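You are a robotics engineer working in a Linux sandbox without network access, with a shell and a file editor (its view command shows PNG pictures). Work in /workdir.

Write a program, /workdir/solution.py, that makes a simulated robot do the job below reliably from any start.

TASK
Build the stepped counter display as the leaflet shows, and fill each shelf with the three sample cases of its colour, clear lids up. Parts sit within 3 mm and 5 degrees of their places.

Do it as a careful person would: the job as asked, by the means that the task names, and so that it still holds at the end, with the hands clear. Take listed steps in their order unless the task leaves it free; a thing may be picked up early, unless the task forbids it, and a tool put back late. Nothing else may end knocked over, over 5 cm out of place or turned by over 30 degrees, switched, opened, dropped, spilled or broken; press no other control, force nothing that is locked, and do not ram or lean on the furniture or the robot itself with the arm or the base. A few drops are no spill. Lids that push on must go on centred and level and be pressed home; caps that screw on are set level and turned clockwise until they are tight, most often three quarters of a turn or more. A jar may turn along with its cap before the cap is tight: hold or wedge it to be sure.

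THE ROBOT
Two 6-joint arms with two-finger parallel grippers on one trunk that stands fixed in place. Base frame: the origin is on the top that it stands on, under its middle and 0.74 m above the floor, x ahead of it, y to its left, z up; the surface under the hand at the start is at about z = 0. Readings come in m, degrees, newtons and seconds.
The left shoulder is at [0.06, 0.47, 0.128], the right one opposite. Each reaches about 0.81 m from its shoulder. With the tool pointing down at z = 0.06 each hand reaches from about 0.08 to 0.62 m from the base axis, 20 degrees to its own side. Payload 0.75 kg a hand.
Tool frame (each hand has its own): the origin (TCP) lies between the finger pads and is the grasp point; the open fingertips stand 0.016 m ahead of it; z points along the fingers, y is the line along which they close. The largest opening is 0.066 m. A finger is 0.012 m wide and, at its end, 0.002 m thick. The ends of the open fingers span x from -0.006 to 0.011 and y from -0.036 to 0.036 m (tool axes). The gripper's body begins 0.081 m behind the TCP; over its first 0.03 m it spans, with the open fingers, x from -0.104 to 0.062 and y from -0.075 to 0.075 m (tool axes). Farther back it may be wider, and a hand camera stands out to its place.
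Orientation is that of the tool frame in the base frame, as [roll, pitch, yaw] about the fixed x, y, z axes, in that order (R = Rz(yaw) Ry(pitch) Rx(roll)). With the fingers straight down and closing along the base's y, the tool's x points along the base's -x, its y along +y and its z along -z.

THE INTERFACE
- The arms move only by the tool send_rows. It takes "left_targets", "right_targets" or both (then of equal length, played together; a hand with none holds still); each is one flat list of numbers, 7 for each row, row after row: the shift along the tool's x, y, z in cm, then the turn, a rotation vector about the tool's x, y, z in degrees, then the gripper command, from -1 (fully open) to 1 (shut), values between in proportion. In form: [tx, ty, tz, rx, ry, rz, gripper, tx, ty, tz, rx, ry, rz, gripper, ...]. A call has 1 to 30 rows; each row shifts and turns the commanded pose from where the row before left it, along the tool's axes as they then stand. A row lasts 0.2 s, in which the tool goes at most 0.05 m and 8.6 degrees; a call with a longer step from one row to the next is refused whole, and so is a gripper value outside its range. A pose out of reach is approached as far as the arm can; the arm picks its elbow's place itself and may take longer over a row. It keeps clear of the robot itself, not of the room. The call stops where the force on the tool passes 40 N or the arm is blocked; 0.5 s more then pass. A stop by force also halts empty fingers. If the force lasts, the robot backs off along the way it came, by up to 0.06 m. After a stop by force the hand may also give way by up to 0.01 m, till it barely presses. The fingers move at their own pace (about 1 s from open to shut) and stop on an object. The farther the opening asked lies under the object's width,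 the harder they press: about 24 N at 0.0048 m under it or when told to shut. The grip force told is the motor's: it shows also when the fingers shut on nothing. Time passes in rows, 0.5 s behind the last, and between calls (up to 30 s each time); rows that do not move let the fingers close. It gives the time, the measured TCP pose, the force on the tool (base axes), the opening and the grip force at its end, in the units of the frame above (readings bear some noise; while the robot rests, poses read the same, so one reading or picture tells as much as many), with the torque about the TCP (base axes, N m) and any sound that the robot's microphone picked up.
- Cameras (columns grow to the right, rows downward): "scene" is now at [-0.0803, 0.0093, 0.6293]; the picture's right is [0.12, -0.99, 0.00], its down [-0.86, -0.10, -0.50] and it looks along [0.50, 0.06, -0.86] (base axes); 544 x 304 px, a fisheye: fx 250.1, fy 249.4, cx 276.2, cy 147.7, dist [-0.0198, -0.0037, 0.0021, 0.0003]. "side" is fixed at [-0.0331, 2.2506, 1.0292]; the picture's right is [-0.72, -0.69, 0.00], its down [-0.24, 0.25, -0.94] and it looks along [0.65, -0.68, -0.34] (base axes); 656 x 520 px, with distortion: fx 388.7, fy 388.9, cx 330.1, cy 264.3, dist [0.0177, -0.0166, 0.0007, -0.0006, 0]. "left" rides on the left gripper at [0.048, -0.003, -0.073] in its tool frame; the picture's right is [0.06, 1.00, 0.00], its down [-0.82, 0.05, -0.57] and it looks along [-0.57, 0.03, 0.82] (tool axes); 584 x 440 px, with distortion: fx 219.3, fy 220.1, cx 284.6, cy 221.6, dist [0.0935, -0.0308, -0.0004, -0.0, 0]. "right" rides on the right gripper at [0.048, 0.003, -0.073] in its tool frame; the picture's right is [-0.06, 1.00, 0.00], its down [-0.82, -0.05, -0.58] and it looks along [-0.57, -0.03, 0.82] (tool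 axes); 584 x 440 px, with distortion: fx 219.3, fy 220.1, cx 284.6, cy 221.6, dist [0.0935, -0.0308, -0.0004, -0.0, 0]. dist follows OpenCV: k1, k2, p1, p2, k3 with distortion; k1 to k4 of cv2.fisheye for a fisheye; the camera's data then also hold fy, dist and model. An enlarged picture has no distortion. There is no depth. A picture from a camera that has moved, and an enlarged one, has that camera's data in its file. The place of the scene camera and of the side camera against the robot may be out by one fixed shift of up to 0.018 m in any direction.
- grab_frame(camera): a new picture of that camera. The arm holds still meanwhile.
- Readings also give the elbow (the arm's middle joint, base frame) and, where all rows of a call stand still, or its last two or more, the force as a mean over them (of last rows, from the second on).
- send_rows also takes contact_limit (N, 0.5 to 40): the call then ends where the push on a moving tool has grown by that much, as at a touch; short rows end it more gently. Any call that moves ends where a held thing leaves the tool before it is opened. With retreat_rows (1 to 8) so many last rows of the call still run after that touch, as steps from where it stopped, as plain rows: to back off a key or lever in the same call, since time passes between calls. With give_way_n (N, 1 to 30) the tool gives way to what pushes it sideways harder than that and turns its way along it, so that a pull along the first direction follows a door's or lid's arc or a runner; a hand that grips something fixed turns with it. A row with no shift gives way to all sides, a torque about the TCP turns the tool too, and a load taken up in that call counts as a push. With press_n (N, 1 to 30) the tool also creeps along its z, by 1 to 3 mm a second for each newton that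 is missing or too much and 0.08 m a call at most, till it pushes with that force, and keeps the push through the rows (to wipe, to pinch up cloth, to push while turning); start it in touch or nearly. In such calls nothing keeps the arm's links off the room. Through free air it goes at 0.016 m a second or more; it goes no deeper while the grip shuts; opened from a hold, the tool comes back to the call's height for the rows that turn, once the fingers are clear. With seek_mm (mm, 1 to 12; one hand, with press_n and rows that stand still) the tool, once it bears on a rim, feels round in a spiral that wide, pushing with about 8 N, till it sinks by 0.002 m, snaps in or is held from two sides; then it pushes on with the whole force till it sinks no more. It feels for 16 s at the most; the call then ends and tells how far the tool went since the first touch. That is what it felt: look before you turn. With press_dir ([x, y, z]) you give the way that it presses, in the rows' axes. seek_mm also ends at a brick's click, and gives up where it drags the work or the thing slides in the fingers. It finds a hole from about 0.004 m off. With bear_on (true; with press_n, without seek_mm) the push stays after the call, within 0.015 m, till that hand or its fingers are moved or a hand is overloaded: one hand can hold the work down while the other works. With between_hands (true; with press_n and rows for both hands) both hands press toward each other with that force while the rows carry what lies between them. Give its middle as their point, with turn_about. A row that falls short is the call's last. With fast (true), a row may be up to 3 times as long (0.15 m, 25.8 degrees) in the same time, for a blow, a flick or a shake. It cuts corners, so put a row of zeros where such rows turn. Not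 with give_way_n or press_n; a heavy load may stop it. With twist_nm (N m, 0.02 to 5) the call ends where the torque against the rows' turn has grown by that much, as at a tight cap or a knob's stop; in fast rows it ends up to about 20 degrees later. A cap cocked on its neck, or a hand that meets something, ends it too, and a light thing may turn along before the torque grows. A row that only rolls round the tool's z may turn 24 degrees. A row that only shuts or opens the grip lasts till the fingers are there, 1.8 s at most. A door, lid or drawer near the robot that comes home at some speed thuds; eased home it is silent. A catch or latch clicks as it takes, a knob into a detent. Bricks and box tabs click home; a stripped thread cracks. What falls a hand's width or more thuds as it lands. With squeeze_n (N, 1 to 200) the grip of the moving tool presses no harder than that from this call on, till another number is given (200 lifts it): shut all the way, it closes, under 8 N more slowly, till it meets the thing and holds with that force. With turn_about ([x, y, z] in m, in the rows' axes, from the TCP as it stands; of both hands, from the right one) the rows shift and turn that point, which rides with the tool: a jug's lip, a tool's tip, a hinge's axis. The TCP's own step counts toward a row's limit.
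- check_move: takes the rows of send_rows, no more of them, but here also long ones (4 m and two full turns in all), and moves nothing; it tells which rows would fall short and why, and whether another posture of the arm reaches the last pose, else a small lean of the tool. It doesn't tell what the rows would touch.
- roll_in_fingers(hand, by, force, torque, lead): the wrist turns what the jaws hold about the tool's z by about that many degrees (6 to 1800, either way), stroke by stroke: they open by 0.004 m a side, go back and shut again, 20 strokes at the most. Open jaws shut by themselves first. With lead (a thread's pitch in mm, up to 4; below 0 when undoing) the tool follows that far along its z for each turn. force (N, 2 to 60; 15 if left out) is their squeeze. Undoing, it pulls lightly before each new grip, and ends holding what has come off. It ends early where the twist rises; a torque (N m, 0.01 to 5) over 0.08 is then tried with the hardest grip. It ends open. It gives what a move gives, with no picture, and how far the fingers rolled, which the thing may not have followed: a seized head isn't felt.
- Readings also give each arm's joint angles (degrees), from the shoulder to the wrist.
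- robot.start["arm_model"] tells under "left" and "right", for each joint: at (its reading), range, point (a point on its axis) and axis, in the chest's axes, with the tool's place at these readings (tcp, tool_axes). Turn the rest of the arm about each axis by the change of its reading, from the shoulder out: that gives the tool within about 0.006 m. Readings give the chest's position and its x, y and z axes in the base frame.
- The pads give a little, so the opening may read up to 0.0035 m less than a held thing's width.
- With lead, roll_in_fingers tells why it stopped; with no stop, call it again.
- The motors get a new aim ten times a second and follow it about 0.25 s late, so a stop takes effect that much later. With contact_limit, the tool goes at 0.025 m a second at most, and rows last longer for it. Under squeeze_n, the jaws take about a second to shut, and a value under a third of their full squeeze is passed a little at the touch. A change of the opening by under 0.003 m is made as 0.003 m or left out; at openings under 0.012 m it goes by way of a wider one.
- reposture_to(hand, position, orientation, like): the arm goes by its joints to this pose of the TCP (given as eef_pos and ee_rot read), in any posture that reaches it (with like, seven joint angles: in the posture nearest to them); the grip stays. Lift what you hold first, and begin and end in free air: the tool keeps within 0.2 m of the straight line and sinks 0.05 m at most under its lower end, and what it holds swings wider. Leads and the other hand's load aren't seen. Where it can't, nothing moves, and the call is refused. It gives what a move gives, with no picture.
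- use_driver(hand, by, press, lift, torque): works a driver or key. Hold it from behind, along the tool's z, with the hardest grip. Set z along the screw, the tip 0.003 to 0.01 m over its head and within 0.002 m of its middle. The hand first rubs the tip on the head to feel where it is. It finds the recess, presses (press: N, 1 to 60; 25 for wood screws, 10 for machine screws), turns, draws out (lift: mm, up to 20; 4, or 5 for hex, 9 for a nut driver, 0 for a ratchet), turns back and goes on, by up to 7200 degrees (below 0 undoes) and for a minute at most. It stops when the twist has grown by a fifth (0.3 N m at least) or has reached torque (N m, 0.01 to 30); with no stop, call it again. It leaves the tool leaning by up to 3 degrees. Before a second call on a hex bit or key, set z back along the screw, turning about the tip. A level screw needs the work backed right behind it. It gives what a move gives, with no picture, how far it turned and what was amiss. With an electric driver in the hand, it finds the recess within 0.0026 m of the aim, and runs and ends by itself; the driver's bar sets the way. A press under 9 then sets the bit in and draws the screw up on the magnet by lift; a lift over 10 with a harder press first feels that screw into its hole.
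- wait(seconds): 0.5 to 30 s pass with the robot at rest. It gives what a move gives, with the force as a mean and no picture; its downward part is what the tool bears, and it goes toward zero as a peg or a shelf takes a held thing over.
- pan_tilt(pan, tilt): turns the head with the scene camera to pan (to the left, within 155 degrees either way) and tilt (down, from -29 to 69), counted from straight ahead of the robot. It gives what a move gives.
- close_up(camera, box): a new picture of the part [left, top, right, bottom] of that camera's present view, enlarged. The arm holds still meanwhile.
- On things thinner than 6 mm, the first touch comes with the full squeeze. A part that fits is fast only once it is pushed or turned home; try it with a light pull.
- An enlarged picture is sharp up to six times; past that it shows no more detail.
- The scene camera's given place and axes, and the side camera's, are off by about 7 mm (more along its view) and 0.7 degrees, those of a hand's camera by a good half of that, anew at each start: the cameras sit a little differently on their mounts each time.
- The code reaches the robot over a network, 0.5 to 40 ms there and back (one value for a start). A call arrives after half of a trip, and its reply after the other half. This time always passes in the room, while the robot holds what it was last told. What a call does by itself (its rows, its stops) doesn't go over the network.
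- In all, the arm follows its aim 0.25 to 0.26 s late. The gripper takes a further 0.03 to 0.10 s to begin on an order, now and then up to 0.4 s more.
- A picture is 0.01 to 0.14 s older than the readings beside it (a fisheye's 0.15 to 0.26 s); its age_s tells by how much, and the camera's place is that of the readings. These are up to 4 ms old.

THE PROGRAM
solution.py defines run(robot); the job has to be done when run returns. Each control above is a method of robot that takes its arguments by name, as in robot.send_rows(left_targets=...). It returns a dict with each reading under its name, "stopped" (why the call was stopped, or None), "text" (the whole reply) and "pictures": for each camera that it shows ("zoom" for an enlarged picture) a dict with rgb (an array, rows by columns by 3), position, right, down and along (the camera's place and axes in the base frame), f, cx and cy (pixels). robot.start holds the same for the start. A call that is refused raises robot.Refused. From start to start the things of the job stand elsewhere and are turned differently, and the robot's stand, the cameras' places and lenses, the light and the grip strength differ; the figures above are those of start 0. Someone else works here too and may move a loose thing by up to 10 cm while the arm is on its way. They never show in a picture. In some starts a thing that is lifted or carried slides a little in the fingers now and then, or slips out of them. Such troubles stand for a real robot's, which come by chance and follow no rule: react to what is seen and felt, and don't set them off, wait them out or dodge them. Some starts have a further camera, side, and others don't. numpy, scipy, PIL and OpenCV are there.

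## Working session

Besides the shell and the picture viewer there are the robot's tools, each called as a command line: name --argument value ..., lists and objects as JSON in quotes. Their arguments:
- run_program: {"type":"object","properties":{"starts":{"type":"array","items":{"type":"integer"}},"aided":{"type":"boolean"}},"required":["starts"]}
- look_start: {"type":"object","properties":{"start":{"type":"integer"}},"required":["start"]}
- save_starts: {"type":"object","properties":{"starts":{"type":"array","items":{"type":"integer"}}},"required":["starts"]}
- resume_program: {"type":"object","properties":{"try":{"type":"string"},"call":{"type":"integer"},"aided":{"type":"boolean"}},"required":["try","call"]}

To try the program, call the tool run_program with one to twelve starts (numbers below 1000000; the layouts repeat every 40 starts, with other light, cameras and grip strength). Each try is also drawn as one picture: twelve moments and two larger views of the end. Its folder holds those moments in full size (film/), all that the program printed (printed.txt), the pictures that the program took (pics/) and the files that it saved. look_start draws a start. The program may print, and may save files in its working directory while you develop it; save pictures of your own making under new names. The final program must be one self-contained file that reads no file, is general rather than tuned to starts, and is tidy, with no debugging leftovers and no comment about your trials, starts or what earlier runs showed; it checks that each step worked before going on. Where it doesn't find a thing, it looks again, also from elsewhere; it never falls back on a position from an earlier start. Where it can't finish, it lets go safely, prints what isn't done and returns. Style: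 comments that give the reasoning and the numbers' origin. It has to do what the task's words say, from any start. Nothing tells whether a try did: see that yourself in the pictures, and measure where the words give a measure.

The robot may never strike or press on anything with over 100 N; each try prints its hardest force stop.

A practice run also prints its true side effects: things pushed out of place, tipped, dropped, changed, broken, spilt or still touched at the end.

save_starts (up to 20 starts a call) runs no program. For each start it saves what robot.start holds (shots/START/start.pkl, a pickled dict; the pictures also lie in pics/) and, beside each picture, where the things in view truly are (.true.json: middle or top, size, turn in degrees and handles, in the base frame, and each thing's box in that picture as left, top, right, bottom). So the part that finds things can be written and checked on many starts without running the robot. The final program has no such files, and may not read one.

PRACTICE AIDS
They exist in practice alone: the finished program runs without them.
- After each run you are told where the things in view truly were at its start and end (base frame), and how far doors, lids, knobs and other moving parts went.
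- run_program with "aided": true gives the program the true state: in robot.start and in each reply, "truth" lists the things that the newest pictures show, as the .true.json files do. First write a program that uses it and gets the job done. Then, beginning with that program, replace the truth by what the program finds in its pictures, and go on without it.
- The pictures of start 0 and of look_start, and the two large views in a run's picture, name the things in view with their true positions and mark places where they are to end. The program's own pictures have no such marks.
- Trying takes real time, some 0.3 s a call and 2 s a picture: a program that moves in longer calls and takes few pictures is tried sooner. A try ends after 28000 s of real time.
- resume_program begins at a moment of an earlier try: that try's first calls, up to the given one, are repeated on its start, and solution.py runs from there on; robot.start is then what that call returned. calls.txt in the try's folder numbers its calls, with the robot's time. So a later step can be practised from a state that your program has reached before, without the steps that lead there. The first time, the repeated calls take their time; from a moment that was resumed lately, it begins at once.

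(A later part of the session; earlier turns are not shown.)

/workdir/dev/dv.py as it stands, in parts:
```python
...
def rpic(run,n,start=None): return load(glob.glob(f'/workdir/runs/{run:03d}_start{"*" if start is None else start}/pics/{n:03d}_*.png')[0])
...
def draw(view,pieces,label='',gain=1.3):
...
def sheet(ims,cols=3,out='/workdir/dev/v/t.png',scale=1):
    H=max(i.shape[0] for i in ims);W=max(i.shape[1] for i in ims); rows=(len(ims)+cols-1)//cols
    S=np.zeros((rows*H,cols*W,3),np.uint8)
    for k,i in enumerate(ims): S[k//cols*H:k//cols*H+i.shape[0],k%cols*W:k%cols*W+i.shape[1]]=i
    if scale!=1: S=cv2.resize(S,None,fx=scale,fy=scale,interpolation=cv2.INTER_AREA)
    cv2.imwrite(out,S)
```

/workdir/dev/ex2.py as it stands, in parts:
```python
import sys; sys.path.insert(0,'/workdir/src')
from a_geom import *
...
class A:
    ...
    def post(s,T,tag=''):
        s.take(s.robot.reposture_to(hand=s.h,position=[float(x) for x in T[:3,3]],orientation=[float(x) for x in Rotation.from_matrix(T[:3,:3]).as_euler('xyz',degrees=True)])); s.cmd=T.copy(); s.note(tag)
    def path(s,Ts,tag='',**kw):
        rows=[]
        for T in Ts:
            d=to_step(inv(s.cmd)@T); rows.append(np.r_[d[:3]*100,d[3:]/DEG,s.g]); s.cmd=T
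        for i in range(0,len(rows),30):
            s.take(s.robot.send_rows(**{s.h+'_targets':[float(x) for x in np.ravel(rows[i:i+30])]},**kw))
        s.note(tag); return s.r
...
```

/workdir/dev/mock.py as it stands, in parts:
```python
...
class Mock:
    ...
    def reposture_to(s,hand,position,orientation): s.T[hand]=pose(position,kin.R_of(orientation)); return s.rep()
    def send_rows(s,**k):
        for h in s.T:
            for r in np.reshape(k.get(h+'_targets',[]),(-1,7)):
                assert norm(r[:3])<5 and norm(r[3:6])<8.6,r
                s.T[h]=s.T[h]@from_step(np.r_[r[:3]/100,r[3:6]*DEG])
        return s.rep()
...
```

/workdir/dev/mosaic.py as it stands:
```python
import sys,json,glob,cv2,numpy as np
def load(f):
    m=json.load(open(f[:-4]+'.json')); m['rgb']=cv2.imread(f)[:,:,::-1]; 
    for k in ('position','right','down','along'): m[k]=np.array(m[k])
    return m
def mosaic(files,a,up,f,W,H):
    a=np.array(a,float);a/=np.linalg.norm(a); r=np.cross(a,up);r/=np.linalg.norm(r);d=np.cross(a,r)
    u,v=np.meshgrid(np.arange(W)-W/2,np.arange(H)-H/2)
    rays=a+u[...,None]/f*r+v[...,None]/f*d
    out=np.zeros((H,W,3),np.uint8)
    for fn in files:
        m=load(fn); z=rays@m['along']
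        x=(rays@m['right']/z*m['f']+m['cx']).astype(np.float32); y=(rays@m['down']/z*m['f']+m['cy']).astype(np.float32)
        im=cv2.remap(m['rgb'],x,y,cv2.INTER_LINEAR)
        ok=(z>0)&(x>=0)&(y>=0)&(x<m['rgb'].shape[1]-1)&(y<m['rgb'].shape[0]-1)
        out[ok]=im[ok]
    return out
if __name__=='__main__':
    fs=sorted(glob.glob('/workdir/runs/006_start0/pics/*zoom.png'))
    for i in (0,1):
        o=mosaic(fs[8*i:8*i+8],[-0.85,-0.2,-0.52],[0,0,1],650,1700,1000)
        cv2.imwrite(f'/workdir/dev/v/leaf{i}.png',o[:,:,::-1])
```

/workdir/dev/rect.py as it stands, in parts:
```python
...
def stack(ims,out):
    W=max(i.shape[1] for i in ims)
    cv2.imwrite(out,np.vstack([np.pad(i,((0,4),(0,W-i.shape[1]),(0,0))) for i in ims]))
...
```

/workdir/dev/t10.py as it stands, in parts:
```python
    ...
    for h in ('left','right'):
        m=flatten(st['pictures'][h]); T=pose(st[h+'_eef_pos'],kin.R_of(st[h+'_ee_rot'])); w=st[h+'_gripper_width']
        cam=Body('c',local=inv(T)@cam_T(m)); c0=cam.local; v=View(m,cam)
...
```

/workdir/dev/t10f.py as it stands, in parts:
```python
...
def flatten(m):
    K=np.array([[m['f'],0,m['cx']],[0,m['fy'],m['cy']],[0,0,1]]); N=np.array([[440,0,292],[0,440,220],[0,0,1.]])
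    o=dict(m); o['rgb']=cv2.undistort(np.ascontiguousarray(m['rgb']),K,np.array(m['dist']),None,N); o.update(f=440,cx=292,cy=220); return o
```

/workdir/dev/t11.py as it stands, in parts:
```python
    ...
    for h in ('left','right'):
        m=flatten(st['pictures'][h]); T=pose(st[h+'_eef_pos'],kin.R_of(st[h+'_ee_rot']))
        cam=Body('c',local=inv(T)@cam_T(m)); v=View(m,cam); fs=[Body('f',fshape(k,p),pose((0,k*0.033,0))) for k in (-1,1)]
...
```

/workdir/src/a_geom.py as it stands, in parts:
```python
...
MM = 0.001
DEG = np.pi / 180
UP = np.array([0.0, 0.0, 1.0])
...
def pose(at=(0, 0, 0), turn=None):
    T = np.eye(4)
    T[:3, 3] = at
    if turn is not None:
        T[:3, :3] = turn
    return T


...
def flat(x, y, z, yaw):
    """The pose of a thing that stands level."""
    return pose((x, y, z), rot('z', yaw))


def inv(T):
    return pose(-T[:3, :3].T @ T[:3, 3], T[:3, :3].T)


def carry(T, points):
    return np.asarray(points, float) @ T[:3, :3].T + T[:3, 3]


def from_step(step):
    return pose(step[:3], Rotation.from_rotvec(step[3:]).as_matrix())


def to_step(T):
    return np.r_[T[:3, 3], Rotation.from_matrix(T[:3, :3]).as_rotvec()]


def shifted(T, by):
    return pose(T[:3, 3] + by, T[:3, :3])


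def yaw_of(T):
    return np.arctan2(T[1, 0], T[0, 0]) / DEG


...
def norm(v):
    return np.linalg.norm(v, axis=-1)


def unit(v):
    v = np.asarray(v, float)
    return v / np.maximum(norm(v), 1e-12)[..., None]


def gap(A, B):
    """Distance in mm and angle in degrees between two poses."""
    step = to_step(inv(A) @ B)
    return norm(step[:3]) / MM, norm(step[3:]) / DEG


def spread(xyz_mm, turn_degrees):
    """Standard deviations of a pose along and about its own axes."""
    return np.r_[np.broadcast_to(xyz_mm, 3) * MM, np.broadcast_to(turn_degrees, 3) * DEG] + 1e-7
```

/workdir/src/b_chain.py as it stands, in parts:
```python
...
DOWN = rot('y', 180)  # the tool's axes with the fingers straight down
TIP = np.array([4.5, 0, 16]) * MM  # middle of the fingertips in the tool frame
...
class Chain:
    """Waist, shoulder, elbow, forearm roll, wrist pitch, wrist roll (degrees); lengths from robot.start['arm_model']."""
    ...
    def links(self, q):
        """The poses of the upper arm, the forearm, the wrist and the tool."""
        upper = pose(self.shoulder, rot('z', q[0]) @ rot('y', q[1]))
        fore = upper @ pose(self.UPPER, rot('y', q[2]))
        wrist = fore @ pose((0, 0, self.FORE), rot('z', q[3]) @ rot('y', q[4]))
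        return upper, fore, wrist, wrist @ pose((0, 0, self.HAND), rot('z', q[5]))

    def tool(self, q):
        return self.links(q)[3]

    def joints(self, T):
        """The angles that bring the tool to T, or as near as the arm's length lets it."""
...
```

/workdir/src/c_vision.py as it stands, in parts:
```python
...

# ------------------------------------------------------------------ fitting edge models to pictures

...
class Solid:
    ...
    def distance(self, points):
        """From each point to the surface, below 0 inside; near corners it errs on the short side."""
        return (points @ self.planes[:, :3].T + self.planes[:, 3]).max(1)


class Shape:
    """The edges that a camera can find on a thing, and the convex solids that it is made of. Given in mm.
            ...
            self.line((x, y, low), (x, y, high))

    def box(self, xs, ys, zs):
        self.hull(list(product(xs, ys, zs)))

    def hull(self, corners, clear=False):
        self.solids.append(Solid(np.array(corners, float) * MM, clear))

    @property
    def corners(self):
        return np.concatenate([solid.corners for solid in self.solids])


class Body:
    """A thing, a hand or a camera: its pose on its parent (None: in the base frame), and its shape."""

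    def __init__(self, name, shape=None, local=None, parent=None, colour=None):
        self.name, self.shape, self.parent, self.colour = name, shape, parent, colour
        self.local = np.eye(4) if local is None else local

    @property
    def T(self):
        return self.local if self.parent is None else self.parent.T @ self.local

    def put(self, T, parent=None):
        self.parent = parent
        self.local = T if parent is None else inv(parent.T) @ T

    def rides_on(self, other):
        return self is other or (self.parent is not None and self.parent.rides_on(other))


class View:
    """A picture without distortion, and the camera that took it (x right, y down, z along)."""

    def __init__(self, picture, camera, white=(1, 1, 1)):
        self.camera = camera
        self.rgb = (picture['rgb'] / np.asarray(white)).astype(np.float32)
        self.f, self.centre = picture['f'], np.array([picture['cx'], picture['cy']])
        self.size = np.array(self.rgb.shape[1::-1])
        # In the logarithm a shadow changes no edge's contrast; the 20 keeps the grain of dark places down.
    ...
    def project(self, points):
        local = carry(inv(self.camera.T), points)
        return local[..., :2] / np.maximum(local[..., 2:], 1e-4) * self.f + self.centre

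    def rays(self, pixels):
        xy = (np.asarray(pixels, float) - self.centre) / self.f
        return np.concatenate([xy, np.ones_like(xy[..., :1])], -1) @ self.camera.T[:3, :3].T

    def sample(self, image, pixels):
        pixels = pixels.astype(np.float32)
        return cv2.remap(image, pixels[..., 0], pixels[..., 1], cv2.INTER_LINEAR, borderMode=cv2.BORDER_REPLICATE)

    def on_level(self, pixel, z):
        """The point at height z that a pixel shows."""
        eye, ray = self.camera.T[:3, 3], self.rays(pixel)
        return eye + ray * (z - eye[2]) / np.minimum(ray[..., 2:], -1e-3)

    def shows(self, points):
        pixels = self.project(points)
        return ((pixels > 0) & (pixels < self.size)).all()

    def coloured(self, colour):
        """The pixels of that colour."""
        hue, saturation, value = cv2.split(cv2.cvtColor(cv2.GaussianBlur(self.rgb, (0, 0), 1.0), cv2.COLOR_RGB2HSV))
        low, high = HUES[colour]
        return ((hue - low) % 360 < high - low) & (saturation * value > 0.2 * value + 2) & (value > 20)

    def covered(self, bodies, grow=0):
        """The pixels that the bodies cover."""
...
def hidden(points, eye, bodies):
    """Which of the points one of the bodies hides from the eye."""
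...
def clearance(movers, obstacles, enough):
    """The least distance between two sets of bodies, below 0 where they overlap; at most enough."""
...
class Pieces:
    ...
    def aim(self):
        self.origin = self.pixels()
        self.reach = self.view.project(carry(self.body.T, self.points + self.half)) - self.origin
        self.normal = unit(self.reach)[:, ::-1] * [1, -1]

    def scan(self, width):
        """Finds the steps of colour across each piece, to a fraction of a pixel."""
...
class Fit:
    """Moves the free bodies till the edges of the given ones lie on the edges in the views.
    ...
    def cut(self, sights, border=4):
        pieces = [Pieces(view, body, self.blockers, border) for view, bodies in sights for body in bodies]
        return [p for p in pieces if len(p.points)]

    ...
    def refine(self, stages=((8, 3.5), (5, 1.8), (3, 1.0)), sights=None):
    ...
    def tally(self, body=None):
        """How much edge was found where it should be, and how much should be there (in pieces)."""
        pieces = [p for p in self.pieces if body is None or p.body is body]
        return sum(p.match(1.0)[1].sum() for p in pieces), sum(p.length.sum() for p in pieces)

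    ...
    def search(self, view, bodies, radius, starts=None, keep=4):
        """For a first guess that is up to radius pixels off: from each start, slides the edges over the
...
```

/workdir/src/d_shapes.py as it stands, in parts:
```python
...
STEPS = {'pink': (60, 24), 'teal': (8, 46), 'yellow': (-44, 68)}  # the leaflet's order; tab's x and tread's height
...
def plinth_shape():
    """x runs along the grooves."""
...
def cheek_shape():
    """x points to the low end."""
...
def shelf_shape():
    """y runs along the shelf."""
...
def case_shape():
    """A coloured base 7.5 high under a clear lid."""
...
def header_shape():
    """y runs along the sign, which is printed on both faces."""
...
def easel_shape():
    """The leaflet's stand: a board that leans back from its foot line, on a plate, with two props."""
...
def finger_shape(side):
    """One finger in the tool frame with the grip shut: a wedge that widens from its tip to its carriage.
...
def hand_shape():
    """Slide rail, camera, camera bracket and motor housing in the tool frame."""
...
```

```bash
cd /workdir && cat > src/e_arm.py <<'EOF'
from b_chain import *
from d_shapes import *


# ------------------------------------------------------------------ an arm

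OPEN = 66  # mm


class Trouble(Exception):
    """A step did not go as planned; the caller looks again and tries anew."""


class Figure:
    """The solids of an arm, for telling what it hides and what it would touch."""

    def __init__(self, chain, parent=None):
        self.chain = chain
        self.hand = Body('hand', hand_shape(), parent=parent)
        self.fingers = [Body('finger', finger_shape(side), parent=self.hand) for side in (-1, 1)]
        self.links = [Body('upper arm', upper_arm_shape()), Body('forearm', forearm_shape())]
        self.gripper = [self.hand] + self.fingers
        self.bodies = self.gripper + self.links

    def follow(self, opening):
        """Sets fingers and links to go with the hand's pose."""
        for finger, side in zip(self.fingers, (-1, 1)):
            finger.local = pose((0, side * opening / 2 * MM, 0))
        for link, T in zip(self.links, self.chain.links(self.chain.joints(self.hand.T))):
            link.local = T


class Arm:
    """Moves a hand to true poses.

    Three poses differ: the command, the reading (which trails the command, as the joints are soft) and
    the true pose (which is off from the reading by a bias that the hand's camera measures).
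    """

    def __init__(self, robot, name):
        self.robot, self.name = robot, name
        self.side = 1 if name == 'left' else -1
        self.chain = Chain(self.side)
        self.reading = Body('reading')
        self.figure, self.ghost = Figure(self.chain, self.reading), Figure(self.chain)
        self.hand = self.figure.hand  # its pose on the reading is the bias
        self.pads = Body('pads', local=pose(TIP), parent=self.hand)  # a held thing rides on these
        self.held, self.biases, self.asked = None, [], OPEN
        self.note(robot.start)
        self.command = self.reading.T
        self.lens = robot.start['pictures'][name]
        self.lens_pose = inv(self.reading.T) @ camera_pose(self.lens)
        self.mount = Body('camera mount', local=pose(self.lens_pose[:3, 3]), parent=self.hand)
        self.white = None

    def note(self, reply):
        turn = Rotation.from_euler('xyz', reply[self.name + '_ee_rot'], degrees=True).as_matrix()
        self.reading.local = pose(reply[self.name + '_eef_pos'], turn)
        self.opening = reply[self.name + '_gripper_width'] / MM
        self.figure.follow(self.opening)

    def remember_bias(self):
        self.biases.append((self.hand.T, self.hand.local))

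    def bias_at(self, T):
        """The bias measured nearest to this pose; a degree counts as much as 3 mm."""
        records = self.biases[::-1] or [(T, np.eye(4))]
        return min(records, key=lambda record: np.dot(gap(record[0], T), (1, 3)))[1]

    def command_for(self, T):
        """The joint command that brings the hand to about T: gravity pulls the joints past their aim."""
        q = self.chain.joints(T @ inv(self.bias_at(T)))
        elbow_out = norm((self.chain.links(q)[1][:3, 3] - self.chain.shoulder)[:2])
        return q - [0, 0.62 + 3.1 * elbow_out, 0.4, 0, 0.2, 0]

    def reposture(self, T):
        """Moves by the joints, after which the command is known exactly."""
        angles = Rotation.from_matrix(T[:3, :3]).as_euler('xyz', degrees=True)
        self.note(self.robot.reposture_to(hand=self.name, position=T[:3, 3].tolist(), orientation=angles.tolist()))
        self.command = T

    def play(self, poses):
        """Commands these poses, one a row."""
        grip = float(np.clip(1 - 2 * self.asked / OPEN, -1, 1))
        for first in range(0, len(poses), 30):
            rows = []
            for T in poses[first:first + 30]:
                step = to_step(inv(self.command) @ T)
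                rows += [*(step[:3] * 100).tolist(), *(step[3:] / DEG).tolist(), grip]
                self.command = T
            reply = self.robot.send_rows(**{self.name + '_targets': rows})
            self.note(reply)
            if reply['stopped']:
                self.reposture(self.reading.T)
                raise Trouble(f'the {self.name} arm stopped: {reply["stopped"]}')

    def line(self, T, step_mm=10, step_degrees=4):
        """Moves the command straight to T."""
        count = int(max(np.divide(gap(self.command, T), (step_mm, step_degrees)))) + 1
        way = to_step(inv(self.command) @ T)
        self.play([self.command @ from_step(way * (k + 1) / count) for k in range(count)])

    def push(self, by, step_mm=10):
        """Shifts the command by so many mm."""
        self.line(shifted(self.command, np.array(by) * MM), step_mm)

    def swing(self, stops):
        """Moves the command by the joints through these postures."""
        poses, q = [], self.chain.joints(self.command)
        for stop in stops:
            poses += [self.chain.tool(between) for between in self.chain.between(q, stop, 25, 6)]
            q = stop
        self.play(poses)

    def grip(self, opening):
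        self.asked = opening
        self.play([self.command])

    def steer(self, goal, near_mm=1.0, near_degrees=1.0, tries=8):
        """Corrects the command till the hand is at the goal. Tells whether it got there.

        Turns shake the joints, so there is none while the angle is good enough. The height may be
        off by twice as much, as the shoulder's friction is the greatest.
        """
        for _ in range(tries):
            miss = goal[:3, 3] - self.hand.T[:3, 3]
            askew = gap(self.hand.T, goal)[1] > near_degrees
            if norm(miss * (1, 1, 0.5)) < near_mm * MM and not askew:
                return True
            turn = goal[:3, :3] @ self.hand.T[:3, :3].T if askew else np.eye(3)
            self.line(pose(self.command[:3, 3] + 0.75 * miss, turn @ self.command[:3, :3]))
        return False

    def room(self, T, opening, obstacles, enough, load=None):
        """The clearance (mm) of the arm with its hand at T. load: a held shape and its pose in the hand."""
        self.ghost.hand.local = T
        self.ghost.follow(opening)
        carried = [Body('load', *load, parent=self.ghost.hand)] if load else []
        return clearance(self.ghost.bodies + carried, obstacles, enough * MM) / MM
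EOF
python3 - <<'EOF'
p='/workdir/src/b_chain.py'; s=open(p).read()
s+='''
    def between(self, start, end, step_mm, step_degrees):
        """Postures from start to end, so close that the tool makes no larger steps than these."""
        count = 1
        while True:
            postures = np.linspace(start, end, count + 1)
            poses = [self.tool(q) for q in postures]
            worst = max(max(np.divide(gap(a, b), (step_mm, step_degrees))) for a, b in zip(poses, poses[1:]))
            if worst <= 1:
                return list(postures[1:])
            count = int(count * worst) + 1

    def raised(self, T, height):
        """T at that height, drawn in toward the shoulder as far as the arm's length demands."""
        T = shifted(T, UP * (height - T[2, 3]))
        while self.joints(T)[2] < self.LOW[2] + 8:
            T = shifted(T, unit((self.shoulder - T[:3, 3]) * (1, 1, 0)) * 2 * MM)
        return T
'''
open(p,'w').write(s)
p='/workdir/src/d_shapes.py'; s=open(p).read()
s+='''

def upper_arm_shape():
    s = Shape()
    s.box((-24, 24), (-50, 50), (-30, 315))
    s.box((-24, 85), (-42, 42), (275, 325))
    return s


def forearm_shape():
    s = Shape()
    s.box((-24, 24), (-46, 46), (-25, 200))
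    s.box((-24, 24), (-32, 32), (200, 325))
    return s
'''
open(p,'w').write(s)
p='/workdir/src/c_vision.py'; s=open(p).read()
s=s.replace('''class View:''','''def camera_pose(picture):
    axes = Rotation.from_matrix(np.c_[picture['right'], picture['down'], picture['along']])
    return pose(picture['position'], axes.as_matrix())


def box_around(points, lens, aspect, least):
    """The box in a camera's plain picture that takes in the points (given in the camera's frame)."""
    across = norm(points[:, :2]) + 1e-9
    angle = np.arctan2(across, points[:, 2]).clip(0, 1.1)
    radius = angle if lens.get('model') == 'fisheye' else np.tan(angle)
    radius = radius * (1 + lens['dist'][0] * radius.clip(0, 1) ** 2)
    size = np.array(lens['rgb'].shape[1::-1])
    pixels = (points[:, :2] * (radius / across * lens['f'])[:, None] + (lens['cx'], lens['cy'])).clip(0, size)
    low, high = pixels.min(0), pixels.max(0)
    half = np.minimum(max(*((high - low) / (1, aspect)), least) * np.array([1, aspect]), size) / 2
    middle = ((low + high) / 2).clip(half, size - half)
    return np.r_[middle - half, middle + half].round().astype(int).tolist()


def white_of(pixels):
    """The light's colour from pixels that are mostly table, which is a light grey."""
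    brightness = pixels.sum(-1)
    white = np.median(pixels[brightness >= np.percentile(brightness, 60)], 0)
    return white / 150


class View:''')
open(p,'w').write(s)
EOF
cat > src/f_scene.py <<'EOF'
from e_arm import *


# ------------------------------------------------------------------ finding the things

TABLE = np.array([[0.24, -0.6], [0.74, 0.6]])  # where things are looked for
LEVEL = spread((1, 1, 0.2), (0.05, 0.05, 0.5))  # how well a thing that stands level is known after a fit


class Scene:
    """What is known of the things on the table. Their frame is that of the scene camera, set level."""

    def __init__(self, robot):
        self.robot = robot
        self.left, self.right = self.arms = Arm(robot, 'left'), Arm(robot, 'right')
        self.shapes = {'plinth': plinth_shape(), 'cheek': cheek_shape(), 'shelf': shelf_shape(), 'case': case_shape(),
                       'header': header_shape(), 'easel': easel_shape()}
        self.things, self.views = [], []
        self.head = self.lens = self.white = None

    def named(self, name, colour=None):
        return [thing for thing in self.things if thing.name == name and colour in (None, thing.colour)]

    def blockers(self):
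        return self.things + self.left.figure.bodies + self.right.figure.bodies

    def aim_head(self):
        # With this tilt the camera has the table's working part in the middle of its picture.
        self.robot.pan_tilt(pan=0, tilt=46)
        self.robot.wait(seconds=0.5)
        self.lens = self.robot.grab_frame(camera='scene')['pictures']['scene']
        self.head = Body('head', local=pose(self.lens['position']))

    def scene_view(self, points, aspect=1.0, least=70):
        turn = pose(turn=camera_pose(self.lens)[:3, :3])
        box = box_around(carry(inv(self.head.T @ turn), points), self.lens, aspect, least)
        picture = self.robot.close_up(camera='scene', box=box)['pictures']['zoom']
        camera = Body('camera', local=pose(turn=camera_pose(picture)[:3, :3]), parent=self.head)
        if self.white is None:
            view = View(picture, camera)
            grid = np.stack(np.meshgrid(*np.linspace(*TABLE, 60).T, 0), -1)[:, :, 0]
            self.white = white_of(view.sample(view.rgb, view.project(grid)))
        return View(picture, camera, self.white)

    def hand_view(self, arm, points, least=150):
        turn = pose(turn=arm.lens_pose[:3, :3])
        box = box_around(carry(inv(arm.mount.T @ turn), points), arm.lens, 0.755, least)
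        reply = self.robot.close_up(camera=arm.name, box=box)
        arm.note(reply)
        picture = reply['pictures']['zoom']
        if arm.white is None:
            arm.white = white_of(picture['rgb'].astype(float))
        camera = Body('camera', local=pose(turn=(inv(arm.reading.T) @ camera_pose(picture))[:3, :3]), parent=arm.mount)
        return View(picture, camera, arm.white)

    def find_fingers(self, arm):
        """The camera sits some mm off its given place; the open fingers show where it is."""
        fingers = arm.figure.fingers
        view = self.hand_view(arm, carry(arm.hand.T, np.array(list(product((-15, 20), (-55, 55), (-5, 25)))) * MM))
        fit = Fit([(view, fingers)], {arm.mount: spread(4, 0.3)}, [])
        starts = [[shifted(arm.mount.local, arm.lens_pose[:3, 2] * ahead * MM)] for ahead in range(-12, 13, 3)]
        return fit.search(view, fingers, 60, starts).refine().quality()

    def closer(self, centre, reach):
        """A sharp view of everything within reach of the centre, from this survey's pictures if one has it."""
        cube = np.array(list(product((-1, 1), (-1, 1), (-0.2, 0.4))))
        for view in self.views[1:]:
            if view.shows(centre + cube * reach):
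                return view
        self.views.append(self.scene_view(centre + cube * max(1.1 * reach, 0.15)))
        return self.views[-1]

    def blobs(self, view, colour, height, least_mm2):
        """Middles of the patches of a colour that no known thing explains, largest first."""
        free = view.coloured(colour) & ~view.covered([t for t in self.things if t.colour], grow=2)
        _, _, stats, middles = cv2.connectedComponentsWithStats(free.astype(np.uint8))
        points = view.on_level(middles[1:], height)
        areas = stats[1:, cv2.CC_STAT_AREA] * (norm(points - view.camera.T[:3, 3]) / view.f / MM) ** 2
        on_table = ((points[:, :2] > TABLE[0]) & (points[:, :2] < TABLE[1])).all(1)
        return [points[k] for k in np.argsort(-areas) if on_table[k] and areas[k] > least_mm2]

    def colour_share(self, view, thing):
        """How much of what the view should show of a thing has its colour."""
        eye = view.camera.T[:3, 3]
        dots = carry(thing.T, thing.shape.inside)
        dots = dots[~hidden(dots, eye, [body for body in self.blockers() if body is not thing])]
        seen = view.sample(view.coloured(thing.colour).astype(np.float32), view.project(dots)[None]) if len(dots) else 0
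        return np.sum(seen) / (len(dots) + 1)

    def match(self, thing, view, centre, reach, lies=(np.eye(4),), yaws=None, loose=1.0):
        """Fits a thing whose middle is within reach of the centre, in any of its ways to lie, turned any way."""
        shape = thing.shape
        scale = view.f / norm(centre - view.camera.T[:3, 3])
        # From one trial turn to the next the thing's ends move by 6 pixels.
        step = min(6 / (shape.radius * scale) / DEG, 15)
        yaws = np.arange(0, 360 / len(shape.alike), step) if yaws is None else np.arange(*yaws, step)
        stand = Body('stand', local=pose(centre))
        thing.put(np.eye(4))
        results = []
        for lie in lies:
            thing.parent, thing.local, stand.local = stand, lie, pose(centre)
            fit = Fit([(view, [thing])], {stand: spread((200, 200, 3 * loose), (0.3 * loose, 0.3 * loose, 1000))},
                      self.blockers() + [thing])
            fit.search(view, [thing], reach * scale, [[flat(*centre, yaw)] for yaw in yaws]).refine()
            results.append((fit.tally()[0] * fit.quality(), fit.quality(), thing.T))
        _, quality, T = max(results, key=lambda result: result[0])
        thing.put(T)
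        return quality

    def find(self, name, colour, count):
        """Adds things of a kind till count are known or no patch of the colour fits."""
        shape = self.shapes[name]
        spurned = []
        while len(self.named(name, colour)) < count:
            blobs = self.blobs(self.views[0], colour, shape.middle[2], shape.radius ** 2 / MM ** 2 * 0.12)
            blobs = [blob for blob in blobs if all(norm(blob - other) > 0.01 for other in spurned)]
            if not blobs or len(spurned) > 5:
                return
            thing = Body(name, shape, colour=colour)
            view = self.closer(blobs[0], shape.radius + 0.01)
            centre = blobs[0] * (1, 1, 0) + UP * 3 * MM
            quality = self.match(thing, view, centre, 0.015 + 0.35 * shape.radius)
            share = self.colour_share(view, thing)
            print(f'   {name} {colour} {thing.T[:3, 3].round(3)} {yaw_of(thing.T):.0f} q{quality:.2f} c{share:.2f}')
            if quality > 0.3 and share > 0.4:
                self.things.append(thing)
            else:
                spurned.append(blobs[0])

    def survey(self):
        corners = np.array([(x, y, 0) for x in TABLE[:, 0] for y in TABLE[:, 1]])
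        self.views = [self.scene_view(corners, 0.55)]
        for name, colour, count in [('plinth', 'wood', 1), ('header', 'blue', 1), ('shelf', 'yellow', 1),
                                    ('shelf', 'pink', 1), ('shelf', 'teal', 1), ('cheek', 'wood', 2)]:
            self.find(name, colour, count)
        for colour in STEPS:
            self.find('case', colour, 3)
EOF
python3 - <<'EOF'
p='/workdir/src/c_vision.py'; s=open(p).read()
old=s[s.index("    @property\n    def corners(self):"):s.index("def camera_pose") if s.index("def camera_pose")<s.index("class Body") else s.index("class Body")]
new='''    @cached_property
    def corners(self):
        return np.concatenate([solid.corners for solid in self.solids])

    @cached_property
    def middle(self):
        return (self.corners.min(0) + self.corners.max(0)) / 2

    @cached_property
    def radius(self):
        return norm(self.corners - self.middle).max()

    @cached_property
    def inside(self):
        """Dots spread through the solids that are not clear."""
        low, high = self.corners.min(0), self.corners.max(0)
        dots = np.stack(np.meshgrid(*np.linspace(low, high, 23)[1::2].T), -1).reshape(-1, 3)
        return dots[np.min([solid.distance(dots) for solid in self.solids if not solid.clear], 0) < 0]


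'''
s=s.replace(old,new); open(p,'w').write(s)
p='/workdir/src/a_geom.py'; s=open(p).read()
s="from functools import cached_property\n"+s; open(p,'w').write(s)
EOF
cat > solution.py <<'EOF'
import sys; sys.path.insert(0,'/workdir/src')
from f_scene import *
import pickle
def run(robot):
    s=Scene(robot)
    for arm,y in ((s.right,-0.42),(s.left,0.5)):
        arm.reposture(shifted(arm.reading.T,UP*max(0.01,0.24-arm.reading.T[2,3])))
        arm.swing([arm.chain.joints(pose((0.33,y,0.27),DOWN))])
    s.aim_head()
    print([round(s.find_fingers(a),2) for a in s.arms],[(a.mount.local[:3,3]*1000).round(1) for a in s.arms])
    s.survey()
EOF
python3 --version
```

```text
Python 3.13.15
```

```bash
cd /workdir/dev && cat > fake.py <<'EOF'
# offline robot: ideal kinematics, scene zooms synthesised from run 9's pictures
from dv import *
from b_chain import *
import pickle
from t9 import truth
def zoom_of(srcs,lens,box,fish):
    l,t,r,b=box; W=lens['rgb'].shape[1]; H=int(round(W*(b-t)/(r-l))); R=camera_pose(lens)[:3,:3]
    def ray(u,v):
        x,y=(u-lens['cx'])/lens['f'],(v-lens['cy'])/lens['f']; q=np.hypot(x,y)+1e-9
        return unit([x*np.tan(q)/q,y*np.tan(q)/q,1]) if fish else unit([x,y,1])
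    a=ray((l+r)/2,(t+b)/2); ri=unit(np.cross([0,1,0],a)); Z=np.c_[ri,np.cross(a,ri),a]
    e=np.array([ray(u,v) for u in(l,r) for v in(t,b)])@Z; f=min(W/2/np.abs(e[:,0]/e[:,2]).max(),H/2/np.abs(e[:,1]/e[:,2]).max()); Z=R@Z
    u,v=np.meshgrid(np.arange(W)-W/2,np.arange(H)-H/2); rays=np.stack([u/f,v/f,np.ones_like(u)],-1)@Z.T; out=np.zeros((H,W,3),np.uint8)
    for m in srcs:
        p=rays@camera_pose(m)[:3,:3]; x=(p[...,0]/p[...,2]*m['f']+m['cx']).astype(np.float32); y=(p[...,1]/p[...,2]*m['f']+m['cy']).astype(np.float32)
        src=np.ascontiguousarray(m['rgb']); 
        if m['f']>1.5*f: src=cv2.GaussianBlur(src,(0,0),0.4*m['f']/f)
        ok=(p[...,2]>0)&(x>=1)&(y>=1)&(x<src.shape[1]-2)&(y<src.shape[0]-2); out[ok]=cv2.remap(src,x,y,cv2.INTER_LINEAR)[ok]
    return dict(rgb=out,position=lens['position'],right=Z[:,0],down=Z[:,1],along=Z[:,2],f=f,cx=W/2,cy=H/2)
class Fake:
    class Refused(Exception): pass
    def __init__(s,n):
        s.n=n; s.start=pickle.load(open(f'/workdir/shots/{n}/start.pkl','rb')); s.pics=0
        s.T={h:pose(s.start[h+'_eef_pos'],Rotation.from_euler('xyz',s.start[h+'_ee_rot'],degrees=True).as_matrix()) for h in('left','right')}; s.T0=dict(s.T)
    def rep(s,**k):
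        r=dict(stopped=None,text='',**k)
        for h,T in s.T.items(): r.update({h+'_eef_pos':list(T[:3,3]),h+'_ee_rot':list(Rotation.from_matrix(T[:3,:3]).as_euler('xyz',degrees=True)),h+'_gripper_width':0.066})
        return r
    def reposture_to(s,hand,position,orientation): s.T[hand]=pose(position,Rotation.from_euler('xyz',orientation,degrees=True).as_matrix()); return s.rep()
    def send_rows(s,**k):
        for h in s.T:
            for r in np.reshape(k.get(h+'_targets',[]),(-1,7)):
                assert norm(r[:3])<5 and norm(r[3:6])<8.6,r
                s.T[h]=s.T[h]@from_step(np.r_[r[:3]/100,r[3:6]*DEG])
        return s.rep()
    def grab_frame(s,camera): return s.rep(pictures={'scene':rpic(9,5,s.n)})
    def close_up(s,camera,box):
        s.pics+=1
        if camera=='scene': z=zoom_of([rpic(9,k,s.n) for k in(9,6,8,7)],rpic(9,5,s.n),box,True)
        else:
            from t10f import flatten
            m=s.start['pictures'][camera]; z=zoom_of([flatten(m)],m,box,False); C=s.T[camera]@inv(s.T0[camera])@camera_pose(z); z.update(position=C[:3,3],right=C[:3,0],down=C[:3,1],along=C[:3,2])
        return s.rep(pictures={'zoom':z})
    def __getattr__(s,n): return lambda **k:s.rep()
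def overlay(view,bodies,blockers,label=''):
    F=Fit([(view,bodies)],{bodies[0]:spread(0,0)},blockers); F.pieces=F.cut(F.sights)
    for p in F.pieces: p.scan(3)
    return draw(view,F.pieces,label,1.5)
EOF
cat > t12.py <<'EOF'
from fake import *
from f_scene import *
import time
for n in map(int,sys.argv[1:]):
    t=time.time(); r=Fake(n); s=Scene(r)
    for arm,y in ((s.right,-0.42),(s.left,0.5)): arm.reposture(pose((0.33,y,0.27),DOWN))
    s.aim_head(); print(n,[round(s.find_fingers(a),2) for a in s.arms]); s.survey(); print(len(s.things),r.pics,time.time()-t)
    sheet([overlay(v,s.things,s.blockers()) for v in s.views],3,scale=0.8)
EOF
python3 t12.py 0
```

```text
0 [np.float64(0.74), np.float64(0.72)]
   plinth wood [0.51 0.03 0.01] 10 q0.73 c1.00
   header blue [ 0.42 -0.29  0.01] 12 q0.60 c0.32
   shelf yellow [ 0.63 -0.24  0.01] 12 q0.92 c1.00
   shelf pink [ 0.56 -0.26  0.01] 12 q0.92 c1.00
   shelf teal [ 0.48 -0.27  0.01] 12 q0.72 c0.70
   cheek wood [0.53 0.25 0.01] -0 q0.78 c0.96
   cheek wood [0.54 0.2  0.  ] -0 q0.80 c1.00
   case pink [0.53 0.36 0.  ] 83 q0.59 c0.96
   case pink [0.61 0.3  0.  ] -8 q0.59 c0.96
   case pink [0.36 0.41 0.  ] 53 q0.51 c0.70
   case teal [0.61 0.42 0.  ] 93 q0.51 c0.51
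   case teal [0.43 0.29 0.  ] 83 q0.59 c0.46
   case teal [0.53 0.3  0.  ] 98 q0.52 c0.38
   case yellow [0.55 0.44 0.  ] 72 q0.54 c0.68
   case yellow [0.47 0.41 0.  ] 44 q0.56 c0.73
   case yellow [0.61 0.36 0.  ] 93 q0.52 c0.69
14 8 5.277183532714844
```

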